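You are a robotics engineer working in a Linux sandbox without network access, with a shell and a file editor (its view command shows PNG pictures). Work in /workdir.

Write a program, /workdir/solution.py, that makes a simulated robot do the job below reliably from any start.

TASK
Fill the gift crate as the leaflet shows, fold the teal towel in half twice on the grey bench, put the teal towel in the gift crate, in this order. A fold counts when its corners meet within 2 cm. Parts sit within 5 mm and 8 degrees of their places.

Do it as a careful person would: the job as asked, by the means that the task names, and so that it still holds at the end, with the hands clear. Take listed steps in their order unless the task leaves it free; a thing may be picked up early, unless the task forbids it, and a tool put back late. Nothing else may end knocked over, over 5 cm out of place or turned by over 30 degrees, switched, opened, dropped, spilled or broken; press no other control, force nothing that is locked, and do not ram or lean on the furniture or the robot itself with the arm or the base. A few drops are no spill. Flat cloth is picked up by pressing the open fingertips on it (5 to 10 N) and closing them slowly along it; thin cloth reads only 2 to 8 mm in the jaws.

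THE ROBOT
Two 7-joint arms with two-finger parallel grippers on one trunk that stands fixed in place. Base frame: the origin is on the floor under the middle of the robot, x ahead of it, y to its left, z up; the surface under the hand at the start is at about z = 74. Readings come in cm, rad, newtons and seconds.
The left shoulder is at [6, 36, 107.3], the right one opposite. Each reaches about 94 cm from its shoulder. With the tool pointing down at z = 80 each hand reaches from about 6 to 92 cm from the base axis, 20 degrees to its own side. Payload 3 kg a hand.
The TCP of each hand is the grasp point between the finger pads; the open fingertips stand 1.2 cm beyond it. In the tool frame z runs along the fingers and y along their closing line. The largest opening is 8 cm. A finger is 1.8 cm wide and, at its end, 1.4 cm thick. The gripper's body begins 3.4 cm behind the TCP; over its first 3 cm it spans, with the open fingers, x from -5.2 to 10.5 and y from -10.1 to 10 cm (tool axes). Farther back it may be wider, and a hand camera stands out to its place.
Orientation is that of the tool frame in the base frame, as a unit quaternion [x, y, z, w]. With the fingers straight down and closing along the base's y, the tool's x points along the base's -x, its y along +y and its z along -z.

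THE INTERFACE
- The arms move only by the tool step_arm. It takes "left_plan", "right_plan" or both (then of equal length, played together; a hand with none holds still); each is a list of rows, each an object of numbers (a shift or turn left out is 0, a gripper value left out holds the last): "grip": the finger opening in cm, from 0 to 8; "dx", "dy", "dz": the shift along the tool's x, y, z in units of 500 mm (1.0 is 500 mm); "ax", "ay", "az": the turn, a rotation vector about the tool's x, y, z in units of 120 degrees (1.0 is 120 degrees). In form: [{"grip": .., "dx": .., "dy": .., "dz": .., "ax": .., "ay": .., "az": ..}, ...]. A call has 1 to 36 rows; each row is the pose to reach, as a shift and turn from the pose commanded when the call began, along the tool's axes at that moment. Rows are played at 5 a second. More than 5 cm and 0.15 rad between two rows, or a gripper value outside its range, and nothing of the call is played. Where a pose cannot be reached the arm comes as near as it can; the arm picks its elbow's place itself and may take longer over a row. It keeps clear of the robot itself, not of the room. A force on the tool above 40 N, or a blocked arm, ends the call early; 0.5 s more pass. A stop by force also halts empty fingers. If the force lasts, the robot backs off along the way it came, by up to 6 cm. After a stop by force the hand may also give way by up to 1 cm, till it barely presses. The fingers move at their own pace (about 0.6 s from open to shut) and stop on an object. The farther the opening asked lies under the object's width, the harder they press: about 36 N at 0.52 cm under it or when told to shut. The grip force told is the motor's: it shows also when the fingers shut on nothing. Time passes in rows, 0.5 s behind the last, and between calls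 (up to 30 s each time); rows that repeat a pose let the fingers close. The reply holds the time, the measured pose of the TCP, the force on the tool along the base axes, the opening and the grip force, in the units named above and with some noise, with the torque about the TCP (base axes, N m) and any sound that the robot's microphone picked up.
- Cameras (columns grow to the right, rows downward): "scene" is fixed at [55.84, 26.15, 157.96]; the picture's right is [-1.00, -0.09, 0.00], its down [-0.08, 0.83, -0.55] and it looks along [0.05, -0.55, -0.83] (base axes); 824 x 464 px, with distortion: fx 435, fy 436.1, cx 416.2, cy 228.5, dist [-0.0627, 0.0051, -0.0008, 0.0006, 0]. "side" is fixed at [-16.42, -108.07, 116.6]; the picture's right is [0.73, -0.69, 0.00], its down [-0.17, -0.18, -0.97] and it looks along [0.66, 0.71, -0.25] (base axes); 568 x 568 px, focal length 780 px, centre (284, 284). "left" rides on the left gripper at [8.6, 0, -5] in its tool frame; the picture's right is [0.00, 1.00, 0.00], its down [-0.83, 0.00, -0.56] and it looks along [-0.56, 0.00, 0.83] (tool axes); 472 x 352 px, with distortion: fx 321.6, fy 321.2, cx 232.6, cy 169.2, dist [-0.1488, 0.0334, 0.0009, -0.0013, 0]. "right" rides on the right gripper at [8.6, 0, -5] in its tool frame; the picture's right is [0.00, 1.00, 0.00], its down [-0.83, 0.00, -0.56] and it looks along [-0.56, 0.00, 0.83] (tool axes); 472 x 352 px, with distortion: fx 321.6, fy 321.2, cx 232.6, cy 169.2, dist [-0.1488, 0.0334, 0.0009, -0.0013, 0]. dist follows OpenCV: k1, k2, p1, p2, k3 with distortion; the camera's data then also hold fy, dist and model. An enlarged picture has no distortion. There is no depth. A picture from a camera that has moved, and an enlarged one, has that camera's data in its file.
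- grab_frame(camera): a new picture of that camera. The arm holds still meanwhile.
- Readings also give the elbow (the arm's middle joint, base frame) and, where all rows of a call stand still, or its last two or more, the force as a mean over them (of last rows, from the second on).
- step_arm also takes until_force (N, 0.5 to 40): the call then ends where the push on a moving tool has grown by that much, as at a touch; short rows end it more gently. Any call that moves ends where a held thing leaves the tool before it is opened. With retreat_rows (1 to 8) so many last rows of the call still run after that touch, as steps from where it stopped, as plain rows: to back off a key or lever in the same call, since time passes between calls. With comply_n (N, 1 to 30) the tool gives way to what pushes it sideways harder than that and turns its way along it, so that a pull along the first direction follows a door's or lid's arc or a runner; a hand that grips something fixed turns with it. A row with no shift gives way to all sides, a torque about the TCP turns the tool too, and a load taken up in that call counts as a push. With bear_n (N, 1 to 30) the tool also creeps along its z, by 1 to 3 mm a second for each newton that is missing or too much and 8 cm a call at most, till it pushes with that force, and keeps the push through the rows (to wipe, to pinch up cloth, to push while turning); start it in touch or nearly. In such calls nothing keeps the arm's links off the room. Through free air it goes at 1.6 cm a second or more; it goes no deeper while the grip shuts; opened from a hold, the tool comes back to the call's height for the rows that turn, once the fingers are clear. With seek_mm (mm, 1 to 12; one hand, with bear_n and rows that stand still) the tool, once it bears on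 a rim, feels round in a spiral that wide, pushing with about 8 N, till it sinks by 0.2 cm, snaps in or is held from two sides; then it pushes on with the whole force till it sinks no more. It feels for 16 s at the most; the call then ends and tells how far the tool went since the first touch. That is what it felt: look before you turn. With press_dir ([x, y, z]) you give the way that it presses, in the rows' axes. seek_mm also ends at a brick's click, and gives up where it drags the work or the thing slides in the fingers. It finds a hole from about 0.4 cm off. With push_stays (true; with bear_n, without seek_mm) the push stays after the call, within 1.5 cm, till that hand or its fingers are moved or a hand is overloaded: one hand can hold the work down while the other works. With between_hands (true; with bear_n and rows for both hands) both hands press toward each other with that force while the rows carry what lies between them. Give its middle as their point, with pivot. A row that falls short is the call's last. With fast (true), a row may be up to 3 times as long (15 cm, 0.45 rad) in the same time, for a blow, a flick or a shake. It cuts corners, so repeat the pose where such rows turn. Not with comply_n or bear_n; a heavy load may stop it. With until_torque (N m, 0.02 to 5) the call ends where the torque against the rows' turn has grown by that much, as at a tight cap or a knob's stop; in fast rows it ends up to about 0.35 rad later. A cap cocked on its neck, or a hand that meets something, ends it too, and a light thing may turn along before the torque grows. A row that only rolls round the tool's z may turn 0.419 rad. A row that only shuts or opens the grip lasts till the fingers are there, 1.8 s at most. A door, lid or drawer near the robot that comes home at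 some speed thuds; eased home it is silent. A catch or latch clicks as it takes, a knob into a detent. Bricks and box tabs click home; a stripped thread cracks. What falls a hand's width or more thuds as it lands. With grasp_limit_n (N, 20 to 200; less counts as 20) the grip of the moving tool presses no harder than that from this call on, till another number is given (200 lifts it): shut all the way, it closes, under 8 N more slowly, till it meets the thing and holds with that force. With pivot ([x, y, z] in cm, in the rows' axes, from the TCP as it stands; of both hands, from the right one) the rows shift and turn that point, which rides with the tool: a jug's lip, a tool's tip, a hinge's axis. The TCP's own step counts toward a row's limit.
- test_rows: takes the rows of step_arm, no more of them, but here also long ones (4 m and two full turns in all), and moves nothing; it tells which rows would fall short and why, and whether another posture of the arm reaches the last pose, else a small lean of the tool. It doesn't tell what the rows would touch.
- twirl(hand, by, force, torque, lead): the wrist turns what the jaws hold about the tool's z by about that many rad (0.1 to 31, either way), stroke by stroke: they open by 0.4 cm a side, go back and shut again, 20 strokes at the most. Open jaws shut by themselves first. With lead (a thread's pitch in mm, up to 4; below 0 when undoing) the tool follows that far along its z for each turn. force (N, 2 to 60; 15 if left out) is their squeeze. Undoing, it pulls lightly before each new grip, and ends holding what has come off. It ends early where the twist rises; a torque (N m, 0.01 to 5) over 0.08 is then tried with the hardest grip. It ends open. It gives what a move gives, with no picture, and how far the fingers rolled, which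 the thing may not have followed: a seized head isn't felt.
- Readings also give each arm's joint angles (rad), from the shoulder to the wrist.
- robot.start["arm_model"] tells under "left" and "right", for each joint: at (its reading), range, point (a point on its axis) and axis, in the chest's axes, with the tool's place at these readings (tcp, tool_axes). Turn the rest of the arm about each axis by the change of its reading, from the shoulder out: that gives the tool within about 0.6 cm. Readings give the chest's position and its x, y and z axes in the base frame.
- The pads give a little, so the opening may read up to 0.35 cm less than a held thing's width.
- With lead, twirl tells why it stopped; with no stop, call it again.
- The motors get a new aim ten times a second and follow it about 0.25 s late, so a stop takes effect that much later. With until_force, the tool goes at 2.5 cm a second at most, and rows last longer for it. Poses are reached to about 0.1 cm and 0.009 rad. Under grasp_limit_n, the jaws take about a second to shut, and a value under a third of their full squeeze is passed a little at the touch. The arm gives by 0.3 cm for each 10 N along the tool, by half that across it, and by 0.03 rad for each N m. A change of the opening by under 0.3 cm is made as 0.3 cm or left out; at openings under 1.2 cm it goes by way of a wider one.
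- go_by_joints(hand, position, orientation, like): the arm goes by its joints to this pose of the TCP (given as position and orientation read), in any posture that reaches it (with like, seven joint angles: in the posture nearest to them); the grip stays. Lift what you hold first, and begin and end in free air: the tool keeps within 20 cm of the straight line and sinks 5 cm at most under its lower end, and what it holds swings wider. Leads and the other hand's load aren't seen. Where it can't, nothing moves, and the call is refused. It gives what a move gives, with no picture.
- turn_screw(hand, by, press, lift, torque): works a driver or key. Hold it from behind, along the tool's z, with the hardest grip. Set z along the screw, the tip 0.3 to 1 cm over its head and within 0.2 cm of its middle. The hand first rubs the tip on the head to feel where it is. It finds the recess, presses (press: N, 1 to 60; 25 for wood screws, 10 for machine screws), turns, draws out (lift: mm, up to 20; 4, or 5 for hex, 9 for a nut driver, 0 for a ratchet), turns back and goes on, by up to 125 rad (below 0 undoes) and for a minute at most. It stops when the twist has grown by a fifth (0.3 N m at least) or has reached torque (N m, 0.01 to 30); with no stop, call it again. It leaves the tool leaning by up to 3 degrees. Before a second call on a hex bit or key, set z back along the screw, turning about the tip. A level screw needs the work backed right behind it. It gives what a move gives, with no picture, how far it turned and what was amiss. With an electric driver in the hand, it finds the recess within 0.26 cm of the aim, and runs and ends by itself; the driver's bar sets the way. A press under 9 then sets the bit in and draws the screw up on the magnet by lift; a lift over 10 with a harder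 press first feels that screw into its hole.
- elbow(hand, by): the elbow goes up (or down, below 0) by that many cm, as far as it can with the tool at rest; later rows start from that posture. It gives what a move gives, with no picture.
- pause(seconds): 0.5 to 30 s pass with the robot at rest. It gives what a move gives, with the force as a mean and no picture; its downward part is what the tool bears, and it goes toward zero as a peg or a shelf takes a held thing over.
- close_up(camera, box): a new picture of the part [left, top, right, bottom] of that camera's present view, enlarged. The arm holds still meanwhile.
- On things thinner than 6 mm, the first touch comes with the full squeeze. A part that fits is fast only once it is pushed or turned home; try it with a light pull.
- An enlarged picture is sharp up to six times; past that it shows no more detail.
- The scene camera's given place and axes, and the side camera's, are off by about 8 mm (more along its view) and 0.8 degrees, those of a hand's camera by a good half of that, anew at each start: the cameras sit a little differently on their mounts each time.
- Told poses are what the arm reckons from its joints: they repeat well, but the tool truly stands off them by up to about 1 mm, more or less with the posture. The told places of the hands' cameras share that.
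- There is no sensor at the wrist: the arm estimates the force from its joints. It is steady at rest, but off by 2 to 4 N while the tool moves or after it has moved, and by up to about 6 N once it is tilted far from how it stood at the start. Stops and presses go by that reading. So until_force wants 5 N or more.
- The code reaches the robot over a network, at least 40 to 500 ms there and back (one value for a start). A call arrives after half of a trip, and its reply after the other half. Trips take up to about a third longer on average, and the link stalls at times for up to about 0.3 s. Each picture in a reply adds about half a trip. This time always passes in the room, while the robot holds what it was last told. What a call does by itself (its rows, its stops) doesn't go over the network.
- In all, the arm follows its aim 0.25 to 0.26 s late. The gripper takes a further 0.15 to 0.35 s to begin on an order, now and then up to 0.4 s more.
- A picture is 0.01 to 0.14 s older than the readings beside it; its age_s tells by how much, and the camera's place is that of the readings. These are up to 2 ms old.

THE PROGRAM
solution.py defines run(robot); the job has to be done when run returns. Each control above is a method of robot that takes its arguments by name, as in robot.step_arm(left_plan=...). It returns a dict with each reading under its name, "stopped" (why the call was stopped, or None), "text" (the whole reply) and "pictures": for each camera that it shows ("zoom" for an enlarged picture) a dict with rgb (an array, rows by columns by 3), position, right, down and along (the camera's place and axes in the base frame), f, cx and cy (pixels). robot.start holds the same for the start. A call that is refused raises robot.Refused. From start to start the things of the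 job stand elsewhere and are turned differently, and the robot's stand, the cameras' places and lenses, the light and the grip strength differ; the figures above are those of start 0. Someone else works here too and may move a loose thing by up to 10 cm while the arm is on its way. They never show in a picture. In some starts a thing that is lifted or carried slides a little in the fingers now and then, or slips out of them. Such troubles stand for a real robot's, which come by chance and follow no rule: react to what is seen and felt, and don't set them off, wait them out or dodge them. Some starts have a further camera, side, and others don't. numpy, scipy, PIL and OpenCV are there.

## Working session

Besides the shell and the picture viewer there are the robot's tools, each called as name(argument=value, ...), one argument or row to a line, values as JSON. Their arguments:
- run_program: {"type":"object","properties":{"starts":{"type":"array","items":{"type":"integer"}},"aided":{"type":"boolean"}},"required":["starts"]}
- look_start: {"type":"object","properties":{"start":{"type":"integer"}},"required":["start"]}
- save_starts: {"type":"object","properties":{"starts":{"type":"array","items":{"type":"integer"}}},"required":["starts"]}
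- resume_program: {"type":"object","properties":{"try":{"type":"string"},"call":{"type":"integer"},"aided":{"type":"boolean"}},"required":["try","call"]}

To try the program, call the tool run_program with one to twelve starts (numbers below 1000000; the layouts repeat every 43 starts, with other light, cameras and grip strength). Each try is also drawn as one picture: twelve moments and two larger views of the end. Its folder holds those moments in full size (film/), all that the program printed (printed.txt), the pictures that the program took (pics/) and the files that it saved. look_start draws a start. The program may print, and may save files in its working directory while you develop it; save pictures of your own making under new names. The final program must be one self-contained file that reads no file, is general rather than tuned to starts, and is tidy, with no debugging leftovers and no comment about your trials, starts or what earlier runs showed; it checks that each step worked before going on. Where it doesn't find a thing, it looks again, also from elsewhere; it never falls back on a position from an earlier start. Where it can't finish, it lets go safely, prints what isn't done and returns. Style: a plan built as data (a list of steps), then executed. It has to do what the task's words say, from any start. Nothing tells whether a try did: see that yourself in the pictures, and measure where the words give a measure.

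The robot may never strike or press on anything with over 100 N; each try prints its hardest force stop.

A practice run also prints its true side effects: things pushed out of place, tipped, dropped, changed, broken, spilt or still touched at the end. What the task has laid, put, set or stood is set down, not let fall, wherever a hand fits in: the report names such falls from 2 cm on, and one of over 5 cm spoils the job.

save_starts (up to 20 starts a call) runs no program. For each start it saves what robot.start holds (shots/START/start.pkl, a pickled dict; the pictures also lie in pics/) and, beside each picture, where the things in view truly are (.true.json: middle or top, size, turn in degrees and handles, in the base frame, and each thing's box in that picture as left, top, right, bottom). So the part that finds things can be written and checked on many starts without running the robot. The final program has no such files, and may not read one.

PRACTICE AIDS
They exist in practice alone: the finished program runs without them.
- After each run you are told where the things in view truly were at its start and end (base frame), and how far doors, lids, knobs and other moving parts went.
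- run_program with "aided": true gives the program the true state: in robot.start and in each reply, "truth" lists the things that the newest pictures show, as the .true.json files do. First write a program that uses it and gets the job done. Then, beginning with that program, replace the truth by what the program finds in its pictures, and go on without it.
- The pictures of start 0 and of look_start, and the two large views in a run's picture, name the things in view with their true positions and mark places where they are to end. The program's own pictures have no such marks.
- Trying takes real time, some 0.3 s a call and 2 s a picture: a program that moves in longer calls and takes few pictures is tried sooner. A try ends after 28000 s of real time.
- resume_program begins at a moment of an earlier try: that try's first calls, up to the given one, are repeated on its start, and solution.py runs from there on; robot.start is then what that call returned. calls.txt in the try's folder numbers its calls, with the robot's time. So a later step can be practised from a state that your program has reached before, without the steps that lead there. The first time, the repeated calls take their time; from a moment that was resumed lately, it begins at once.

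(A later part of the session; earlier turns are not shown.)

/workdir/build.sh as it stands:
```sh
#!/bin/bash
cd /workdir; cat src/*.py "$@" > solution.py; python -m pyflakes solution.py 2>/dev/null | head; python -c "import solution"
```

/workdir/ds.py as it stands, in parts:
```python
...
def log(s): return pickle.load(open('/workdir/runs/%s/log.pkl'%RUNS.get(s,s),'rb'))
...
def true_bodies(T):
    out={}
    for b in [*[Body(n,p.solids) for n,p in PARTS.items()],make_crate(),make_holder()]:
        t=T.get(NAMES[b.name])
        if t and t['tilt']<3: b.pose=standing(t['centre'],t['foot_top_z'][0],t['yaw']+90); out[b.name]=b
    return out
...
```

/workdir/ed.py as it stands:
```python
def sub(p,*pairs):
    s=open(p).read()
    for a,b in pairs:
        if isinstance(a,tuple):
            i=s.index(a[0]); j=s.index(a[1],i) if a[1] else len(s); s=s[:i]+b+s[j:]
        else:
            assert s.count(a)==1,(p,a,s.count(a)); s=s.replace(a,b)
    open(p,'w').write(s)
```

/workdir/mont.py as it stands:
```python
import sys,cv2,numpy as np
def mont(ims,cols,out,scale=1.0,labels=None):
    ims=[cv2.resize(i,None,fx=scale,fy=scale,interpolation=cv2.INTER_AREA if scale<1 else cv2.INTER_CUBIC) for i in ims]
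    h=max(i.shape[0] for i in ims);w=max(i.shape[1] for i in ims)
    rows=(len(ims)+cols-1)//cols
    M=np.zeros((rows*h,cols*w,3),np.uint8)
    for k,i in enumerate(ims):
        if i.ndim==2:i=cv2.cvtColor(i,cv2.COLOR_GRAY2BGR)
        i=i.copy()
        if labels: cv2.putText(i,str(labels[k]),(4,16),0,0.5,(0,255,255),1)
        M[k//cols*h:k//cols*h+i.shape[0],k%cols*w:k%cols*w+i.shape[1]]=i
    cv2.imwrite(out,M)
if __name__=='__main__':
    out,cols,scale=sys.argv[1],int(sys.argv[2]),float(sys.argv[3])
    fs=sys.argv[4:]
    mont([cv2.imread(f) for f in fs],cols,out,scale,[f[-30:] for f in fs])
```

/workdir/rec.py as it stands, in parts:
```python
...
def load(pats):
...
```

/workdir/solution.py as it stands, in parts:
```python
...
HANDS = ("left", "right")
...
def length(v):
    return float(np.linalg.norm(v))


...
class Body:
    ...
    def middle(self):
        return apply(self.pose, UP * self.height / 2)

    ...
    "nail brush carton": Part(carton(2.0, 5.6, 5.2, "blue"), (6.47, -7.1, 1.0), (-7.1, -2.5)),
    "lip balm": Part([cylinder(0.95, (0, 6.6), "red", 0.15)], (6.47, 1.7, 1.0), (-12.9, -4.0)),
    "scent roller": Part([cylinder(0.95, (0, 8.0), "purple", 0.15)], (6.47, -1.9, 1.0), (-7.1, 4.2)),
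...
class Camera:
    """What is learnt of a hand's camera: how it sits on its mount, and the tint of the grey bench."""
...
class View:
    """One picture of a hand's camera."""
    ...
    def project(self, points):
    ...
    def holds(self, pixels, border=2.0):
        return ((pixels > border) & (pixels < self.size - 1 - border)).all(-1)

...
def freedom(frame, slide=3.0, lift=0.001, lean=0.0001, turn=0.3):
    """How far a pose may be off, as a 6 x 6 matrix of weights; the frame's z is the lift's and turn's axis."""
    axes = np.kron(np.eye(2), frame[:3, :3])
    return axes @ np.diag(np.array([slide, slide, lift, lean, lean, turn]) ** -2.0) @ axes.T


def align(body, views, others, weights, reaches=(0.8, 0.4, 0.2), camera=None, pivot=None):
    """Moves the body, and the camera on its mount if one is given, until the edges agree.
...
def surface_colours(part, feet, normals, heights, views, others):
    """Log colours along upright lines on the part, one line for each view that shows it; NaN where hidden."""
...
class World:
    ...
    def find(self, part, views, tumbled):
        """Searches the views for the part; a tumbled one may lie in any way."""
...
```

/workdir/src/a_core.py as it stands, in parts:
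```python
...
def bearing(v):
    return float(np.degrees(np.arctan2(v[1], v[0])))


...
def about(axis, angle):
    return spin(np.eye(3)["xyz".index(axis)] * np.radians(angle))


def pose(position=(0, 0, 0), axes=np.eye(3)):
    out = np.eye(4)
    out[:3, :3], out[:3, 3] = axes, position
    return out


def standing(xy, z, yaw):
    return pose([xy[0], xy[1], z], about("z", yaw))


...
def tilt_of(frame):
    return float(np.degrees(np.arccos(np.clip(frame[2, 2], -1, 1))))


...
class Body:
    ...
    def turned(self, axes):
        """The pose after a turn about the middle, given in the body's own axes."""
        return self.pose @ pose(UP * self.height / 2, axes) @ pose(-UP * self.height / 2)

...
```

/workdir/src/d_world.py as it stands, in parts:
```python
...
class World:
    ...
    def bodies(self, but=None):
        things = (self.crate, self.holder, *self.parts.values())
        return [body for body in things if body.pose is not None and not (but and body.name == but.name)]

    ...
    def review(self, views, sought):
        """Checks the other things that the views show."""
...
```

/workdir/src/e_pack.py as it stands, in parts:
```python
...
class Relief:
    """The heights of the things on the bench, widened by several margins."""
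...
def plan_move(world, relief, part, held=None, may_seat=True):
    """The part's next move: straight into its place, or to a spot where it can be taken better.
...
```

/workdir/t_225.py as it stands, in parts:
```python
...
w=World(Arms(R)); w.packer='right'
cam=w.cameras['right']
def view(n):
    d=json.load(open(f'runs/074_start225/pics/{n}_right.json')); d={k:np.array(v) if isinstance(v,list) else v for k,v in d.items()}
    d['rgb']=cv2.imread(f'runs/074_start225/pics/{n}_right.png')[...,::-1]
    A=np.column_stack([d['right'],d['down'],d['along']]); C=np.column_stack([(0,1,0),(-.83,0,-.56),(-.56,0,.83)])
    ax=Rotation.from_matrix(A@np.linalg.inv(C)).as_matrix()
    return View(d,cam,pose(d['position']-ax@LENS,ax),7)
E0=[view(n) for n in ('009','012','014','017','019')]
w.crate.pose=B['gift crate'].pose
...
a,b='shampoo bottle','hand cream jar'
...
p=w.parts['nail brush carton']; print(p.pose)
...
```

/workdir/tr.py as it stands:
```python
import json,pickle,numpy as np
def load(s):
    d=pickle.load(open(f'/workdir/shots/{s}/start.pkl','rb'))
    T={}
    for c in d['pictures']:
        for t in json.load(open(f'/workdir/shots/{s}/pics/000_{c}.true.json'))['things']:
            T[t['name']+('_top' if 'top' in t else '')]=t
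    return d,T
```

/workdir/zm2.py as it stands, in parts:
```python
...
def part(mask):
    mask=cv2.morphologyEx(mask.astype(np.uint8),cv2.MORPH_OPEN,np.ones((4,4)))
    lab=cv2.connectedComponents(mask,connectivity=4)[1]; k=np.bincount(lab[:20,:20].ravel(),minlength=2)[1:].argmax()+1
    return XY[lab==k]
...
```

```bash
cd /workdir && cat >> t_225.py <<'E'
print('--- review')
before={n:q.pose.copy() for n,q in w.parts.items()}
p.pose=B[p.name].pose
w.review(V,p)
for n,q in w.parts.items():
    if np.abs(q.pose-before[n]).max()>.1: print(n,q.middle,tilt_of(q.pose))
print(w.holder.pose)
for flip in (0,90,180,270):
    p.pose=before[p.name]; p.pose=p.turned(about('x',flip)); rl=Relief(w,p); mv=plan_move(w,rl,p); print(flip,mv.cost,mv.direct)
E
python t_225.py | sed -n '/--- review/,$p'; ls runs/074_start225/film; python - <<'E'
import cv2,glob
f=sorted(glob.glob('/workdir/runs/074_start225/film/*'))
print(f)
E
```

```text
--- review
nail brush carton [ 40.3 -48.2  76.6] 0.0
[[  1.     0.     0.    49.13]
 [ -0.     1.     0.   -39.55]
 [ -0.    -0.     1.    74.  ]
 [  0.     0.     0.     1.  ]]
0 1.5049567932185126 True
90 8.390192505282792 True
180 inf True
270 11.824235979892064 False
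00_0s.png
01_20s.png
02_37s.png
03_55s.png
04_76s.png
05_93s.png
06_107s.png
07_127s.png
08_142s.png
09_170s.png
10_191s.png
11_213s.png
['/workdir/runs/074_start225/film/00_0s.png', '/workdir/runs/074_start225/film/01_20s.png', '/workdir/runs/074_start225/film/02_37s.png', '/workdir/runs/074_start225/film/03_55s.png', '/workdir/runs/074_start225/film/04_76s.png', '/workdir/runs/074_start225/film/05_93s.png', '/workdir/runs/074_start225/film/06_107s.png', '/workdir/runs/074_start225/film/07_127s.png', '/workdir/runs/074_start225/film/08_142s.png', '/workdir/runs/074_start225/film/09_170s.png', '/workdir/runs/074_start225/film/10_191s.png', '/workdir/runs/074_start225/film/11_213s.png']
```

```bash
cd /workdir && python - <<'E'
import cv2,numpy as np
r='runs/074_start225/pics/'
ims=[cv2.imread(r+'135_right.png')[120:220,170:270],cv2.imread(r+'138_right.png')[70:170,160:260],cv2.imread(r+'140_right.png')[100:200,140:240],cv2.imread(r+'135_right.png')[20:120,350:450]]
cv2.imwrite('v/a.png',np.hstack([cv2.resize(i,None,fx=4,fy=4,interpolation=cv2.INTER_CUBIC) for i in ims]))
E
ls runs/074_start225/pics/*.png | tr '\n' ' '
```

```text
runs/074_start225/pics/000_left.png runs/074_start225/pics/000_right.png runs/074_start225/pics/000_scene.png runs/074_start225/pics/000_side.png runs/074_start225/pics/002_left.png runs/074_start225/pics/004_right.png runs/074_start225/pics/009_right.png runs/074_start225/pics/012_right.png runs/074_start225/pics/014_right.png runs/074_start225/pics/017_right.png runs/074_start225/pics/019_right.png runs/074_start225/pics/022_right.png runs/074_start225/pics/024_right.png runs/074_start225/pics/027_right.png runs/074_start225/pics/036_right.png runs/074_start225/pics/043_right.png runs/074_start225/pics/046_right.png runs/074_start225/pics/056_right.png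 runs/074_start225/pics/062_right.png runs/074_start225/pics/065_right.png runs/074_start225/pics/074_right.png runs/074_start225/pics/081_right.png runs/074_start225/pics/086_right.png runs/074_start225/pics/095_right.png runs/074_start225/pics/102_right.png runs/074_start225/pics/104_right.png runs/074_start225/pics/114_right.png runs/074_start225/pics/120_right.png runs/074_start225/pics/122_right.png runs/074_start225/pics/135_right.png runs/074_start225/pics/138_right.png runs/074_start225/pics/140_right.png 
```

View /workdir/v/a.png

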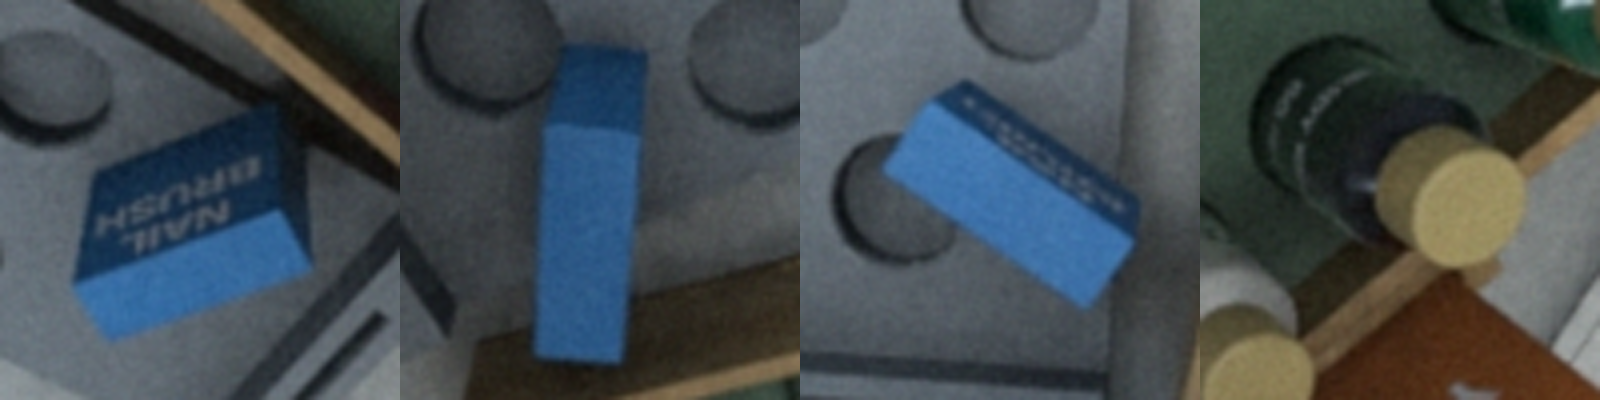

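```bash
cd /workdir && cat > t_225b.py <<'E'
exec(open('t_225.py').read().split("V=[view")[0].replace("E0=[view(n) for n in ('009',","E0=[view(n) for n in ('004','009',"))
import solution as S
V=[view(n) for n in ('135','138','140')]
p=w.parts['nail brush carton']
rng=np.random.default_rng(0); m0=cam.mount.copy()
up0=S.upturn
def upt(part,views,others):
    t=up0(part,views,others); print('   upturn',t,'tilt',round(tilt_of(part.pose)),part.middle); return t
S.upturn=upt
for k in range(8):
    cam.mount=m0+rng.normal(size=6)*np.array([.03,.03,.03,.001,.001,.001])*(k>0)
    w.review(V,p)
    w.find(p,V,True); rl=Relief(w,p); mv=plan_move(w,rl,p)
    print(k,p.middle,round(tilt_of(p.pose)),round(mv.cost,1),[ (n[:5],q.middle.round(0).tolist()) for n,q in w.parts.items() if n=='lip balm'])
E
python t_225b.py
```

```text
0.8941591532732261 [ 0.25  0.19 -0.23  0.    0.    0.  ] [ 49.74 -18.55  74.  ] -8.806988454600129
   upturn 0 tilt 180 [ 57.53 -35.96  78.2 ]
   upturn 0 tilt 0 [ 57.53 -35.96  78.2 ]
   upturn 0 tilt 0 [ 57.53 -35.97  78.2 ]
   upturn 0 tilt 90 [ 57.49 -36.02  78.09]
   upturn 0 tilt 0 [ 57.53 -35.97  78.2 ]
0 [ 57.53 -35.96  78.2 ] 0 1.5 [('lip b', [32.0, -48.0, 77.0])]
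   upturn 0 tilt 180 [ 57.51 -35.91  78.2 ]
   upturn 0 tilt 0 [ 57.51 -35.91  78.2 ]
   upturn 0 tilt 90 [ 57.47 -35.96  78.19]
   upturn 0 tilt 0 [ 57.51 -35.91  78.2 ]
   upturn 0 tilt 90 [ 57.61 -35.77  78.09]
1 [ 57.51 -35.91  78.2 ] 0 1.5 [('lip b', [32.0, -48.0, 77.0])]
   upturn 0 tilt 180 [ 57.57 -35.9   78.2 ]
   upturn 0 tilt 180 [ 57.57 -35.9   78.2 ]
   upturn 0 tilt 0 [ 57.57 -35.9   78.2 ]
   upturn 0 tilt 0 [ 57.57 -35.9   78.2 ]
   upturn 0 tilt 0 [ 57.57 -35.9   78.2 ]
2 [ 57.57 -35.9   78.2 ] 0 1.6 [('lip b', [32.0, -48.0, 77.0])]
   upturn 0 tilt 90 [ 57.47 -36.09  78.24]
   upturn 0 tilt 0 [ 57.54 -35.97  78.2 ]
   upturn 0 tilt 180 [ 57.54 -35.97  78.2 ]
3 [ 57.54 -35.97  78.2 ] 180 inf [('lip b', [32.0, -48.0, 77.0])]
   upturn 0 tilt 180 [ 57.52 -35.94  78.2 ]
   upturn 0 tilt 0 [ 57.52 -35.94  78.2 ]
   upturn 0 tilt 90 [ 57.46 -36.06  78.09]
   upturn 0 tilt 90 [ 57.48 -36.    78.14]
   upturn 0 tilt 0 [ 57.52 -35.94  78.2 ]
4 [ 57.52 -35.94  78.2 ] 0 1.5 [('lip b', [32.0, -48.0, 77.0])]
   upturn 0 tilt 180 [ 57.55 -35.99  78.2 ]
   upturn 0 tilt 0 [ 57.55 -35.99  78.2 ]
   upturn 0 tilt 90 [ 57.48 -36.07  78.3 ]
   upturn 0 tilt 90 [ 57.53 -36.    78.3 ]
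5 [ 57.55 -35.99  78.2 ] 180 inf [('lip b', [32.0, -48.0, 77.0])]
   upturn -90 tilt 180 [ 57.56 -36.03  78.2 ]
   upturn 90 tilt 90 [ 57.51 -36.07  78.4 ]
   upturn 0 tilt 90 [ 57.49 -36.11  78.34]
   upturn 0 tilt 0 [ 57.55 -36.03  78.2 ]
   upturn 0 tilt 0 [ 57.56 -36.03  78.2 ]
   upturn 0 tilt 0 [ 57.56 -36.03  78.2 ]
6 [ 57.55 -36.03  78.2 ] 0 1.5 [('lip b', [32.0, -48.0, 77.0])]
   upturn 0 tilt 180 [ 57.48 -36.    78.2 ]
   upturn 0 tilt 0 [ 57.49 -36.    78.2 ]
   upturn 0 tilt 90 [ 57.48 -36.03  77.9 ]
7 [ 57.48 -36.    78.2 ] 180 inf [('lip b', [32.0, -48.0, 77.0])]
```

```bash
cd /workdir && cat t_u.py; sed -n 1,9p ds.py; ls runs | awk -F_ '{print $1}' | uniq -c | tail -30 | tr '\n' ' '; cat dev/hook.py
```

```text
from ds import *
np.set_printoptions(suppress=True,precision=3,linewidth=170)
for s in ['028_start36','028_start0','028_start11',17,18,23,29]:
    L=log(s); cams=views(L); E=[e for e in L if e['tag']=='cal']; h=E[0]['cam']; B=true_bodies(L[7]['T']); c=B['gift crate']
    V=[e['view'] for e in L if e['cam']==h and e['tag'] in('first','cal','survey')]
    align(c,V,[],freedom(c.pose),(2,1,.5,.25,.25),cams[h]); out=[]; done=set()
    for i,e in enumerate(L):
        if e['tag'].startswith('hover') and e['tag'] not in done:
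            done.add(e['tag']); B=true_bodies(e['T']); n=e['tag'][6:]; b=B.get(n)
            if b is None or len(b.solids)>1: continue
            O=[o for o in B.values() if o is not b]; W=[e['view']]+[x['view'] for x in L[max(3,i-4):i] if not b.round and x['cam']==h]
            align(b,[e['view']],O,freedom(b.pose))
            r=upturn(b,W,O); out.append('%s %d %s'%(n[:5],r[0],np.array(r[1])))
    print(s,' '.join(out))
import pickle,glob,numpy as np,cv2,sys
from mont import mont
RUNS={3:'025_start3',17:'025_start17',**{s:'026_start%d'%s for s in (0,11,18,23,29,33,36,42)}}
def log(s): return pickle.load(open('/workdir/runs/%s/log.pkl'%RUNS.get(s,s),'rb'))
def bgr(e): return np.ascontiguousarray(e['pic']['rgb'][...,::-1])
import importlib,solution as S
from solution import *
NAMES={'gift card':'gift card','hand cream jar':'hand cream jar','lotion bottle':'small lotion bottle','body wash bottle':'small body wash bottle','shampoo bottle':'small shampoo bottle','nail brush carton':'nail brush carton','scent roller':'scent roller','lip balm':'lip balm','soap carton':'guest soap carton','gift crate':'gift crate','holder':'toiletries holder'}
def true_bodies(T):
      1 045       8 046       8 047       1 048       1 049       1 050       1 051      10 052       1 053      10 054       1 055       1 056       1 057       1 058       1 059       1 060       1 061       1 062       1 063       1 064       1 065       1 066       1 067       1 068      12 069      12 070      12 071      12 072      12 073      12 074 

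# ---- dev hook
import pickle,time,traceback
np.set_printoptions(suppress=True,precision=2,linewidth=170)
NAMES={'gift card':'gift card','hand cream jar':'hand cream jar','lotion bottle':'small lotion bottle','body wash bottle':'small body wash bottle','shampoo bottle':'small shampoo bottle','nail brush carton':'nail brush carton','scent roller':'scent roller','lip balm':'lip balm','soap carton':'guest soap carton','gift crate':'gift crate','holder':'toiletries holder'}
TR=[];QL=[];LOG=[];TRUTH={};CTX={'t':0,'n':0,'tag':[]}
def say(*a): TR.append('%d|%.0f '%(CTX['n'],CTX['t'])+' '.join(str(x) for x in a))
def _wrap(owner,name,after=None,tag=True):
    g=globals(); old=getattr(owner,name) if owner else g[name]
    def new(*a,**k):
        if tag: CTX['tag'].append(name)
        try: r=old(*a,**k)
        finally:
            if tag: CTX['tag'].pop()
        if after: after(r,*a,**k)
        return r
    if owner: setattr(owner,name,new)
    else: g[name]=new
def _call(r,s,control,**k):
    CTX['n']+=1; CTX['t']=r.get('time',CTX['t'])
    for t in r.get('truth') or []:
        if 'top' not in t: TRUTH[t['name']]=t
    if r.get('stopped') and 'as much' not in r['stopped']: say('  STOP',CTX['tag'][-1:],r['stopped'][:110],*[(r[h+'_position'],r[h+'_elbow'],r[h+'_wrist_force']) for h in HANDS if h+'_plan' in k and 'seek_mm' not in k and 'left the' not in r['stopped']])
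    if control=='elbow': say('  elbow',k['hand'])
    for h in HANDS:
        q=r.get(h+'_joint angles')
        if q: QL.append((CTX['n'],CTX['tag'][-1:],control,h,q,r[h+'_elbow'],s.pose(h)))
        if q and abs(q[2]-CTX.get(h,0))>.2 and max(abs(q[2]),abs(CTX.get(h,0)))>.65: CTX[h]=q[2]; say('  q3',h,'%.1f'%q[2],CTX['tag'][-1:],control[:2],'ey%.0f'%r[h+'_elbow'][1],'tw%.0f'%twist(h,s.pose(h)))
    if 'out of reach' in r.get('text','') and control!='elbow': say('  SHORT',CTX['tag'][-1:])
    if 'seek_mm' in k: say('  SEEK',(r['stopped'] or '')[:80])
_wrap(Arms,'call',_call,False)
def _look(v,w,h): CTX['w']=w; LOG.append(dict(cam=h,tag='/'.join(CTX['tag']),pic=v.picture,T=dict(TRUTH),tool=v.tool,w=w.arms.width(h),t=CTX['t'],n=CTX['n'],mount=v.camera.mount.copy(),poses={b.name:b.pose.copy() for b in w.bodies()}))
_wrap(World,'look',_look,False)
def err(b):
    t=TRUTH.get(NAMES[b.name])
    return 'err %s tilt %.0f/%.0f'%(b.middle-t['centre'],tilt_of(b.pose),t['tilt']) if t and b.pose is not None else 'tilt %.0f'%tilt_of(b.pose) if b.pose is not None else None
def _plan(mv,w,rl,p,held=None,may=True):
    if mv.hold is not None:
        f=lambda F:'tw%d l%d'%(twist(w.packer,F@mv.hold),np.degrees(np.arccos(min(1,-(F@mv.hold)[2,2]))))
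        say(p.name[:9],'c%.1f w%.1f'%(mv.cost,mv.width),mv.hold[:3,3]-UP*p.height,f(mv.start),f(mv.goal),('direct' if mv.direct else 'REST')+' REPLAN'*bool(held),'dz%.1f'%(mv.goal[2,3]-w.seat(p)[2,3]))
_wrap(None,'plan_move',_plan)
_wrap(World,'locate',lambda r,w,p:say('  LOCATED',p.name[:9],'crate xy',apply(invert(w.crate.pose),p.middle),'axis',p.pose[:3,2]@w.crate.pose[:3,:3],err(p),'packed'*(p.name in w.packed),'LOG',len(LOG)))
_wrap(World,'relocate_crate',lambda r,w,h:say('  RELOCATED crate'))
_wrap(World,'confirm',lambda r,w,p,v:r or say('  unconfirmed',CTX['tag'][-1:],p.name[:9],err(p),'LOG',len(LOG)),False)
_wrap(World,'take_stock',lambda r,w:say('stock',w.packer,'worst',max((length(b.middle[:2]-TRUTH[NAMES[b.name]]['centre'][:2]),b.name) for b in w.bodies()) if TRUTH else ''))
_wrap(None,'measure_hold',lambda r,w,p,h,v:(length((r-h)[:3,3])>.4 or abs(r-h)[:3,:3].max()>.04) and say('  hold changed',(r-h)[:3,3],'%.0f deg'%(abs(r-h)[:3,:3].max()*57),err(p)))
_wrap(None,'bring',lambda r,w,rl,p,mv,h:r or say('  LOST',p.name[:9],w.arms.width(w.packer)))
_wrap(None,'pick_up',lambda r,w,p,mv:r is None and say('  not picked'))
_cr=Arms.can_reach
def can_reach(s,goals):
    r=_cr(s,goals)
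    if not r: say('  cannot',s.robot.test_rows(**{h+'_plan':s.rows(s.pose(h),p) for h,p in s.paths(goals,shift=40.,turn=1.2).items()})['text'][:130].replace('\n',' '))
    return r
Arms.can_reach=can_reach
#EXTRA
_run=run
def run(robot):
    for t in robot.start.get('truth') or []:
        if 'top' not in t: TRUTH[t['name']]=t
    try: _run(robot)
    except Exception: say(traceback.format_exc()); print(traceback.format_exc()[-300:])
    finally:
        say('end'); open('trace.txt','w').write('\n'.join(TR)+'\n'); pickle.dump(LOG,open('log.pkl','wb')); pickle.dump(QL,open('q.pkl','wb'))
```

```bash
cd /workdir && cat > t_u2.py <<'E'
import pickle,glob,sys,numpy as np,cv2
from solution import *
from ds import true_bodies
np.set_printoptions(suppress=True,precision=2,linewidth=170)
D=[]
for f in sorted(glob.glob('runs/073_*/log.pkl')+glob.glob('runs/054_*/log.pkl')+glob.glob('runs/052_*/log.pkl')):
    L=pickle.load(open(f,'rb')); cams={h:Camera() for h in HANDS}; n=0
    for e in L[:40]:
        if e['pic']['rgb'].shape[1]!=472: continue
        v=View(e['pic'],cams[e['cam']],e['tool'],e['w'])
        if not any(t in e['tag'] for t in ('locate','check_packing')) and not('take_stock' in e['tag'] or len(e['poses'])>9): continue
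        cams[e['cam']].mount=e['mount']
        B=true_bodies(e['T'])
        for name in ('gift card','nail brush carton','soap carton'):
            b=B.get(name)
            if b is None or b.pose[2,3]>77.5 : continue
            O=[o for o in B.values() if o is not b]
            if not v.holds(v.project(b.middle[None]),20)[0] or length(b.middle-v.position)<22: continue
            if align(b,[v],O,freedom(b.pose,slide=.2,turn=.03))<.5: continue
            heights=np.linspace(0.35,b.height-0.35,round(b.height/0.08)); across=np.arange(0.35-b.half[1],b.half[1]-0.3,0.08)
            feet=np.array([(s*b.half[0],y,0) for s,y in product((-1,1),across)])
            lv=surface_colours(b,feet,np.sign(feet)*(1,0,0),heights,[v],O)[0]
            if np.isfinite(lv).mean()>.3: D.append((f,name,length(b.middle-v.position),lv.astype(np.float16),feet,heights))
    print(f,len(D),flush=True)
pickle.dump(D,open('/tmp/ink.pkl','wb'))
E
timeout 550 python t_u2.py | tail -3
```

```text
runs/073_start163/log.pkl 197
runs/073_start165/log.pkl 205
runs/073_start169/log.pkl 211
```

```bash
cd /workdir && cat > t_u3.py <<'E'
exec(open('t_225.py').read().split("V=[view")[0].replace("E0=[view(n) for n in ('009',","E0=[view(n) for n in ('004','009',"))
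import pickle
D=pickle.load(open('/tmp/ink.pkl','rb'))
b=w.parts['nail brush carton']; b.pose=standing((57.53,-35.96),75.6,148)
for n in ('135','140'):
    v=view(n); O=w.bodies(b)
    heights=np.linspace(0.35,b.height-0.35,round(b.height/0.08)); across=np.arange(0.35-b.half[1],b.half[1]-0.3,0.08)
    feet=np.array([(s*b.half[0],y,0) for s,y in product((-1,1),across)])
    D.append(('225',b.name,32,surface_colours(b,feet,np.sign(feet)*(1,0,0),heights,[v],O)[0].astype(np.float16),feet,heights))
pickle.dump(D,open('/tmp/ink2.pkl','wb'))
tiles=[]
for name in ('gift card','nail brush carton','soap carton'):
    E=[d for d in D if d[1]==name]; print(name,len(E)); row=[]
    for d in E[::max(1,len(E)//11)][:11]+E[-2:]:
        lv=d[3].astype(np.float32); h=len(lv)//2; f=max((lv[:h],lv[h:]),key=lambda x:np.isfinite(x).sum())
        row.append(cv2.resize(np.nan_to_num(np.exp(f)).transpose(1,0,2)[::-1,:,::-1].clip(0,255).astype(np.uint8),(110,130)))
    tiles.append(np.hstack(row+[row[0]*0]*(13-len(row))))
cv2.imwrite('v/a.png',np.vstack(tiles))
E
python t_u3.py
```

```text
0.8941591532732261 [ 0.25  0.19 -0.23  0.    0.    0.  ] [ 49.74 -18.55  74.  ] -8.806988454600129
gift card 144
nail brush carton 28
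soap carton 41
```

View /workdir/v/a.png

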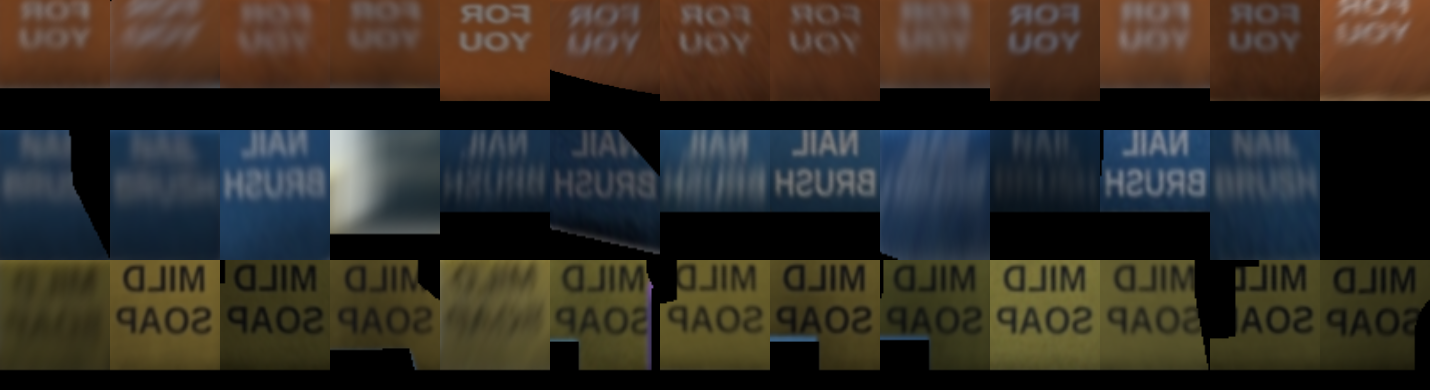

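```bash
cd /workdir && cat > t_u4.py <<'E'
import pickle,numpy as np
np.set_printoptions(suppress=True,precision=2,linewidth=190)
D=pickle.load(open('/tmp/ink2.pkl','rb'))
def old(level,feet,heights):
    edges = np.hypot(level[:, 2:, 1:-1] - level[:, :-2, 1:-1], level[:, 1:-1, 2:] - level[:, 1:-1, :-2])
    ink = np.nansum(np.clip(edges - 0.15, 0, 0.3), axis=0) / (np.isfinite(edges).sum(0) + 0.1)
    return ink.mean(1) @ feet[1:-1, 1] / len(feet)*100, ink.mean(0) @ (heights[1:-1] - heights.mean()) / len(heights)*100
def new(lv,feet,heights,k=3):
    level=lv.mean(-1)
    edges = np.hypot(level[:, 2*k:, k:-k] - level[:, :-2*k, k:-k], level[:, k:-k, 2*k:] - level[:, k:-k, :-2*k])
    return edges
def new2(lv,feet,heights):
    faces=lv.reshape(-1,len(feet)//2,len(heights),3)
    faces=faces[np.isfinite(faces).mean((1,2,3))>.3]
    pale=faces.max(-1)-faces.min(-1)        # saturation
    level=faces.mean(-1)
    out=[]
    for x in (pale,level):
        edges=np.hypot(x[:, 4:, 2:-2] - x[:, :-4, 2:-2], x[:, 2:-2, 4:] - x[:, 2:-2, :-4])
        edges=np.minimum(edges,np.nanpercentile(edges,85))
        ink=np.nan_to_num(edges-np.nanmean(edges,(1,2),keepdims=True)).sum(0)/np.nansum(edges)
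        out+=[ink.sum(1)@feet[2:len(feet)//2-2,1],ink.sum(0)@(heights[2:-2]-heights.mean())]
    return out
for name in ('gift card','nail brush carton','soap carton'):
    R=[]
    for d in D:
        if d[1]!=name: continue
        lv=d[3].astype(np.float32)[None]
        if np.isfinite(lv).mean()<(.44 if name!='gift card' else .37): continue
        R.append([*old(lv.mean(-1),d[4],d[5]),*new2(lv,d[4],d[5])])
    R=np.array(R); print(name,len(R)); print(R.T[:,-22:])
E
python t_u4.py
```

```text
gift card 47
[[ 0.05 -0.05  0.02 -0.05 -0.05 -0.19 -0.07 -0.12 -0.06 -0.11 -0.03  0.07 -0.06 -0.11 -0.05 -0.09 -0.07 -0.12 -0.13  0.01 -0.04  0.11]
 [ 1.67  0.83  0.86  1.21  0.48  3.27  1.15  2.79  1.57  1.76  3.26  1.57  2.22  1.94  1.85  2.31  1.39  3.48  2.27  1.21  1.47  0.61]
 [-0.02  0.14 -0.04 -0.02  0.09  0.03  0.08  0.09 -0.05 -0.01  0.04 -0.02 -0.02  0.02 -0.06 -0.02  0.03  0.05  0.07 -0.02 -0.01 -0.12]
 [ 0.93  0.92  0.86  0.97  0.89  1.02  0.81  1.23  1.03  1.04  0.9   0.66  0.75  0.76  1.1   1.12  1.06  1.25  1.09  0.78  0.88  0.74]
 [-0.02  0.04 -0.   -0.02  0.01  0.02  0.05  0.03 -0.07 -0.02 -0.03 -0.01 -0.02  0.   -0.04 -0.01 -0.01  0.01  0.04 -0.03 -0.04 -0.08]
 [ 0.73  0.77  0.66  0.78  0.7   0.91  0.73  1.08  0.81  0.86  0.55  0.51  0.66  0.7   0.84  0.94  0.86  1.04  0.94  0.62  0.72  0.46]]
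nail brush carton 6
[[ 0.01 -0.05 -0.17  0.07  0.21 -0.16]
 [ 0.04  0.03  0.93  0.04  1.3   0.4 ]
 [-0.03 -0.02  0.02  0.07  0.02  0.01]
 [ 0.1   0.2   0.55 -0.01  0.45  0.21]
 [-0.03 -0.02  0.03  0.05  0.05 -0.03]
 [ 0.09  0.21  0.46 -0.06  0.43  0.27]]
soap carton 0Traceback (most recent call last):
  File "/workdir/t_u4.py", line 31, in <module>
    R=np.array(R); print(name,len(R)); print(R.T[:,-22:])
                                             ~~~^^^^^^^^
IndexError: too many indices for array: array is 1-dimensional, but 2 were indexed
```

```bash
cd /workdir && cp -r src bak/src14_pre && python - <<'E'
from ed import sub
sub('src/b_sight.py',(("    edges = np.hypot(level[:, 2:, 1:-1] - level[:, :-2, 1:-1]",None),
'''    level = level.reshape(-1, len(across), len(heights))
    edges = np.hypot(level[:, 4:, 2:-2] - level[:, :-4, 2:-2], level[:, 2:-2, 4:] - level[:, 2:-2, :-4])
    shown, edges = np.isfinite(edges), np.minimum(np.nan_to_num(edges), 0.4) ** 2
    usual = edges.sum((1, 2), keepdims=True) / (shown.sum((1, 2), keepdims=True) + 1e-6)
    ink = (edges - shown * usual).sum(0) / (edges.sum() + 3)
    side, up = (ink.sum(1) @ across[2:-2], ink.sum(0) @ heights[2:-2]) + 0.12 * part.pose[2, 1:3]
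    return 90 * round(bearing((up + 0.03, -side)) / 90)


'''))
E
tail -22 src/b_sight.py; ./build.sh; cat > t_u4.py <<'E'
import pickle,numpy as np
np.set_printoptions(suppress=True,precision=2,linewidth=190)
D=pickle.load(open('/tmp/ink2.pkl','rb'))
def new(lv,feet,heights):
    across=feet[:len(feet)//2,1]
    level = lv.mean(-1).reshape(-1, len(across), len(heights))
    edges = np.hypot(level[:, 4:, 2:-2] - level[:, :-4, 2:-2], level[:, 2:-2, 4:] - level[:, 2:-2, :-4])
    shown, edges = np.isfinite(edges), np.minimum(np.nan_to_num(edges), 0.4) ** 2
    usual = edges.sum((1, 2), keepdims=True) / (shown.sum((1, 2), keepdims=True) + 1e-6)
    ink = (edges - shown * usual).sum(0) / (edges.sum() + 3)
    return ink.sum(1) @ across[2:-2], ink.sum(0) @ heights[2:-2], edges.sum()/100, shown.mean()*2
for name in ('gift card','nail brush carton','soap carton'):
    R=np.array([new(d[3].astype(np.float32)[None],d[4],d[5]) for d in D if d[1]==name]); print(name,len(R)); print(R[np.argsort(R[:,3])].T[:,-24:])
E
python t_u4.py; python t_225b.py | grep -v upturn
```

```text
    heights = np.linspace(0.35, part.height - 0.35, round(part.height / 0.08))
    if part.round:
        normals = np.array([np.append(heading(a), 0) for a in range(0, 360, 10)])
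        weakest = surface_colours(part, normals * part.half[0], normals, heights, views, others).min(-1)
        seam, steps = np.abs(heights - part.height + SEAM[part.name]).argmin(), []
        for lines in (weakest, weakest[..., ::-1]):
            rises = [3 * (lines[..., k + 2] - lines[..., k - 2]) - (lines[..., k + 6] - lines[..., k - 6])
                     for k in range(seam - 2, seam + 3)]
            steps.append(max(np.nansum(rise) / (np.isfinite(rise).sum() + 4) for rise in rises))
        return 180 * (steps[1] > max(steps[0], 0.06))
    across = np.arange(0.35 - part.half[1], part.half[1] - 0.3, 0.08)
    feet = np.array([(side * part.half[0], y, 0) for side, y in product((-1, 1), across)])
    level = surface_colours(part, feet, np.sign(feet) * (1, 0, 0), heights, views, others).mean(-1)
    level = level.reshape(-1, len(across), len(heights))
    edges = np.hypot(level[:, 4:, 2:-2] - level[:, :-4, 2:-2], level[:, 2:-2, 4:] - level[:, 2:-2, :-4])
    shown, edges = np.isfinite(edges), np.minimum(np.nan_to_num(edges), 0.4) ** 2
    usual = edges.sum((1, 2), keepdims=True) / (shown.sum((1, 2), keepdims=True) + 1e-6)
    ink = (edges - shown * usual).sum(0) / (edges.sum() + 3)
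    side, up = (ink.sum(1) @ across[2:-2], ink.sum(0) @ heights[2:-2]) + 0.12 * part.pose[2, 1:3]
    return 90 * round(bearing((up + 0.03, -side)) / 90)


gift card 144
[[-0.   -0.08  0.   -0.02  0.01 -0.11 -0.05 -0.02 -0.02 -0.05 -0.01 -0.05  0.02  0.04 -0.08 -0.02  0.   -0.02 -0.05 -0.02  0.02 -0.04 -0.03  0.05]
 [ 1.22  1.15  1.01  1.25  1.19  1.14  1.09  1.1   1.11  1.07  0.83  1.22  1.15  1.36  1.18  1.17  1.19  1.22  1.22  1.28  1.32  1.05  1.11  0.78]
 [ 2.21  2.24  2.55  1.89  1.52  1.89  2.21  2.03  2.19  2.34  2.77  2.09  1.95  2.27  2.04  1.91  1.6   1.84  2.07  2.18  2.25  1.93  2.07  1.33]
 [ 0.77  0.77  0.77  0.77  0.77  0.77  0.77  0.77  0.77  0.77  0.77  0.77  0.77  0.77  0.77  0.77  0.77  0.77  0.77  0.77  0.77  0.77  0.77  0.77]]
nail brush carton 28
[[ 0.06  0.02  0.04  0.04 -0.1   0.03 -0.09  0.03  0.03  0.24 -0.26  0.25  0.01  0.11  0.27  0.02 -0.17 -0.08  0.2   0.   -0.12 -0.    0.1  -0.11]
 [-0.16 -0.18 -0.08 -0.18 -0.02 -0.23 -0.1  -0.16 -0.19  0.1   0.56  0.06 -0.07 -0.53 -0.17  0.22  0.11  0.01  0.07  0.67  0.32  0.21  0.63  0.53]
 [ 1.5   1.05  1.91  1.12  0.98  1.63  0.94  1.52  1.33  0.51  0.55  0.53  2.45  0.7   0.73  1.91  0.6   2.35  0.57  1.53  0.75  0.67  1.7   1.12]
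 [ 0.61  0.61  0.61  0.61  0.61  0.61  0.61  0.61  0.61  0.72  0.73  0.74  0.78  0.79  0.79  0.79  0.79  0.81  1.    1.    1.    1.    1.    1.  ]]
soap carton 41
[[ 0.02 -0.02 -0.23 -0.18 -0.15 -0.17 -0.2   0.15  0.06  0.09  0.14  0.    0.13  0.11  0.09  0.05  0.11  0.02  0.03  0.05  0.08 -0.09  0.03  0.06]
 [ 0.38  0.12  0.28  0.31  0.28  0.32  0.25  0.33  0.59  0.39  0.52  0.6   0.51  0.31  0.54  0.49 -0.35  1.08  0.51  0.53  0.85  0.77  0.53  0.47]
 [ 2.42  2.76  2.56  2.53  2.51  2.48  2.72  2.5   2.14  2.62  2.6   2.29  2.63  2.88  2.51  2.75  1.32  0.63  2.57  2.62  0.6   0.75  2.6   2.66]
 [ 0.7   0.71  0.71  0.72  0.72  0.72  0.73  0.74  0.75  0.77  0.78  0.78  0.79  0.8   0.82  0.83  0.83  0.84  0.84  0.84  0.84  0.84  0.84  0.84]]
0.8941591532732261 [ 0.25  0.19 -0.23  0.    0.    0.  ] [ 49.74 -18.55  74.  ] -8.806988454600129
0 [ 57.53 -35.96  78.2 ] 0 1.5 [('lip b', [32.0, -48.0, 77.0])]
1 [ 57.51 -35.91  78.2 ] 0 1.5 [('lip b', [32.0, -48.0, 77.0])]
2 [ 57.57 -35.9   78.2 ] 0 1.6 [('lip b', [32.0, -48.0, 77.0])]
3 [ 57.54 -35.97  78.2 ] 0 1.5 [('lip b', [32.0, -48.0, 77.0])]
4 [ 57.52 -35.94  78.2 ] 0 1.5 [('lip b', [32.0, -48.0, 77.0])]
5 [ 57.55 -35.99  78.2 ] 0 1.5 [('lip b', [32.0, -48.0, 77.0])]
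6 [ 57.55 -36.03  78.2 ] 0 1.5 [('lip b', [32.0, -48.0, 77.0])]
7 [ 57.48 -36.    78.2 ] 0 1.5 [('lip b', [32.0, -48.0, 77.0])]
```

```bash
cd /workdir && cat > t_u4.py <<'E'
import pickle,numpy as np
np.set_printoptions(suppress=True,precision=2,linewidth=200)
D=pickle.load(open('/tmp/ink2.pkl','rb'))
def new(lv,feet,heights):
    across=feet[:len(feet)//2,1]
    level = lv.mean(-1).reshape(-1, len(across), len(heights))
    edges = np.hypot(level[:, 4:, 2:-2] - level[:, :-4, 2:-2], level[:, 2:-2, 4:] - level[:, 2:-2, :-4])
    shown, ink = np.isfinite(edges).sum(0), np.minimum(np.nan_to_num(edges), 0.3).sum(0)
    ink /= ink.sum() / (shown.sum() + 1) + 0.02
    out=[]
    for k in range(4):
        a,b=(np.rot90(x,k)[:,:x.shape[1-k%2]*3//10] for x in (ink,shown))
        out.append((a.sum()+0.5*100)/(b.sum()+100))
    return *out, shown.mean()
for name in ('gift card','nail brush carton','soap carton'):
    R=np.array([new(d[3].astype(np.float32)[None],d[4],d[5]) for d in D if d[1]==name]); print(name,len(R),'wrong',np.sum(R[:,0]>R[:,1:4].min(1)),np.sum(R[:,0]>R[:,1:4].min(1)+.15)); print(R[np.argsort(R[:,4])].T[:,-28:])
E
python t_u4.py
```

```text
gift card 144 wrong 7 3
[[0.64 0.42 0.39 0.62 0.47 0.54 0.71 0.38 0.46 0.36 0.57 0.49 0.56 0.56 0.92 0.43 0.46 0.46 0.41 0.47 0.43 0.36 0.42 0.42 0.52 0.67 0.59 1.42]
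 [0.73 0.72 0.77 0.69 0.72 0.77 0.79 0.71 0.73 0.76 0.75 0.74 0.72 0.77 0.78 0.72 0.75 0.69 0.79 0.74 0.75 0.72 0.74 0.69 0.72 0.77 0.76 0.8 ]
 [1.14 1.18 1.15 1.31 1.23 1.18 1.1  1.25 1.21 1.17 1.15 1.17 1.18 1.15 1.07 1.23 1.19 1.32 1.21 1.21 1.21 1.23 1.22 1.27 1.28 1.15 1.19 1.22]
 [0.78 0.74 0.78 0.7  0.75 0.7  0.74 0.7  0.84 0.66 0.74 0.77 0.73 0.75 0.74 0.7  0.79 0.75 0.7  0.73 0.78 0.71 0.71 0.7  0.78 0.73 0.71 0.72]
 [0.77 0.77 0.77 0.77 0.77 0.77 0.77 0.77 0.77 0.77 0.77 0.77 0.77 0.77 0.77 0.77 0.77 0.77 0.77 0.77 0.77 0.77 0.77 0.77 0.77 0.77 0.77 0.77]]
nail brush carton 28 wrong 4 3
[[0.5  0.5  0.5  0.5  0.5  0.5  0.5  0.5  0.5  0.5  0.5  0.5  0.5  0.49 0.47 0.55 0.96 1.18 1.33 0.59 0.45 0.9  0.72 0.38 0.45 0.58 0.37 0.51]
 [0.5  0.81 0.86 0.81 0.8  0.84 0.79 0.83 0.83 0.81 0.84 0.81 0.81 0.81 0.9  0.83 0.85 0.61 0.78 0.82 0.91 0.84 0.82 0.79 0.89 0.91 0.78 0.87]
 [0.5  0.78 0.8  0.72 0.75 0.73 0.76 0.73 0.79 0.74 0.79 0.75 0.75 0.81 0.97 0.79 0.79 0.59 0.72 0.88 0.87 0.77 0.8  1.05 0.88 0.86 0.98 1.01]
 [0.5  0.83 0.79 0.86 0.84 0.86 0.83 0.84 0.76 0.86 0.8  0.85 0.85 0.9  0.55 0.92 0.85 0.75 0.9  0.83 0.83 0.81 0.94 0.83 0.85 0.88 0.84 0.82]
 [0.   0.6  0.6  0.61 0.61 0.61 0.61 0.61 0.61 0.61 0.61 0.61 0.61 0.72 0.73 0.74 0.78 0.79 0.79 0.79 0.79 0.81 1.   1.   1.   1.   1.   1.  ]]
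soap carton 41 wrong 3 1
[[0.5  0.5  0.46 0.38 0.5  0.55 0.44 0.34 0.51 0.42 0.46 0.84 0.49 0.63 0.5  0.51 0.53 0.86 0.55 0.63 1.4  0.31 0.54 0.54 0.42 0.3  0.47 0.62]
 [0.84 0.85 0.95 0.96 0.93 0.84 0.97 0.97 0.91 0.95 0.95 0.75 0.8  0.82 0.8  0.82 0.79 0.83 0.78 0.83 0.81 0.83 0.82 0.8  0.8  0.83 0.81 0.81]
 [0.9  0.91 0.96 0.92 0.96 0.89 0.91 0.93 0.91 0.92 0.9  0.91 1.02 0.96 1.02 1.03 0.99 0.88 1.01 0.98 0.88 1.26 0.97 0.98 1.12 1.06 1.   0.97]
 [0.82 0.82 0.84 0.76 0.93 0.82 0.76 0.77 0.78 0.77 0.76 0.89 0.85 0.87 0.92 0.84 0.9  0.88 0.87 0.86 0.86 0.81 0.84 0.86 0.83 0.82 0.83 0.85]
 [0.68 0.68 0.68 0.7  0.7  0.71 0.71 0.72 0.72 0.72 0.73 0.74 0.75 0.77 0.78 0.78 0.79 0.8  0.82 0.83 0.83 0.84 0.84 0.84 0.84 0.84 0.84 0.84]]
```

```bash
cd /workdir && cat > t_u4.py <<'E'
import pickle,numpy as np,sys
from scipy.ndimage import minimum_filter
np.set_printoptions(suppress=True,precision=2,linewidth=200)
D=pickle.load(open('/tmp/ink2.pkl','rb'))
def new(lv,feet,heights,er,floor):
    across=feet[:len(feet)//2,1]
    level = lv.mean(-1).reshape(-1, len(across), len(heights))
    edges = np.hypot(level[:, 4:, 2:-2] - level[:, :-4, 2:-2], level[:, 2:-2, 4:] - level[:, 2:-2, :-4])
    shown = minimum_filter(np.isfinite(edges),(1,er,er))
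    ink, shown = np.where(shown,np.clip(edges-floor,0, 0.3),0).sum(0), shown.sum(0)
    ink /= ink.sum() / (shown.sum() + 1) + 0.01
    out=[]
    for k in range(4):
        a,b=(np.rot90(x,k)[:,:x.shape[1-k%2]*3//10] for x in (ink,shown))
        out.append((a.sum()+0.4*100)/(b.sum()+100))
    return *out, shown.mean()
for er,floor in ((7,0),(11,0),(11,.03),(15,.03)):
  for name in ('gift card','nail brush carton','soap carton'):
    R=np.array([new(d[3].astype(np.float32)[None],d[4],d[5],er,floor) for d in D if d[1]==name]); m=R[:,1:4].min(1)-R[:,0]; print(er,floor,name,len(R),'wrong',np.sum(m<0),np.sum(m<-.15),np.percentile(m,(5,25,50)),m[np.argsort(R[:,4])][-7:])
E
python t_u4.py
```

```text
7 0 gift card 144 wrong 4 2 [0.12 0.3  0.38] [ 0.38  0.28  0.28  0.24  0.3   0.37 -0.41]
7 0 nail brush carton 28 wrong 5 2 [-0.18  0.24  0.36] [-0.04  0.09  0.44  0.44  0.3   0.44  0.33]
7 0 soap carton 41 wrong 4 1 [-0.05  0.32  0.38] [0.55 0.34 0.33 0.42 0.56 0.42 0.3 ]
11 0 gift card 144 wrong 2 1 [0.18 0.3  0.37] [ 0.36  0.27  0.28  0.29  0.29  0.35 -0.04]
11 0 nail brush carton 28 wrong 2 0 [-0.04  0.31  0.39] [0.11 0.1  0.44 0.44 0.3  0.44 0.33]
11 0 soap carton 41 wrong 4 1 [-0.04  0.38  0.42] [0.55 0.4  0.4  0.43 0.54 0.47 0.38]
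11 0.03 gift card 144 wrong 3 1 [0.19 0.32 0.37] [ 0.42  0.32  0.32  0.34  0.33  0.4  -0.07]
11 0.03 nail brush carton 28 wrong 1 0 [0.   0.31 0.37] [0.1  0.13 0.57 0.56 0.4  0.54 0.42]
11 0.03 soap carton 41 wrong 2 1 [0.04 0.42 0.45] [0.67 0.48 0.5  0.54 0.66 0.57 0.46]
15 0.03 gift card 144 wrong 2 2 [0.24 0.31 0.35] [0.32 0.29 0.28 0.31 0.33 0.32 0.29]
15 0.03 nail brush carton 28 wrong 1 0 [0.01 0.32 0.38] [0.43 0.12 0.57 0.56 0.4  0.54 0.42]
15 0.03 soap carton 41 wrong 2 1 [0.08 0.38 0.44] [0.64 0.53 0.54 0.54 0.62 0.6  0.51]
```

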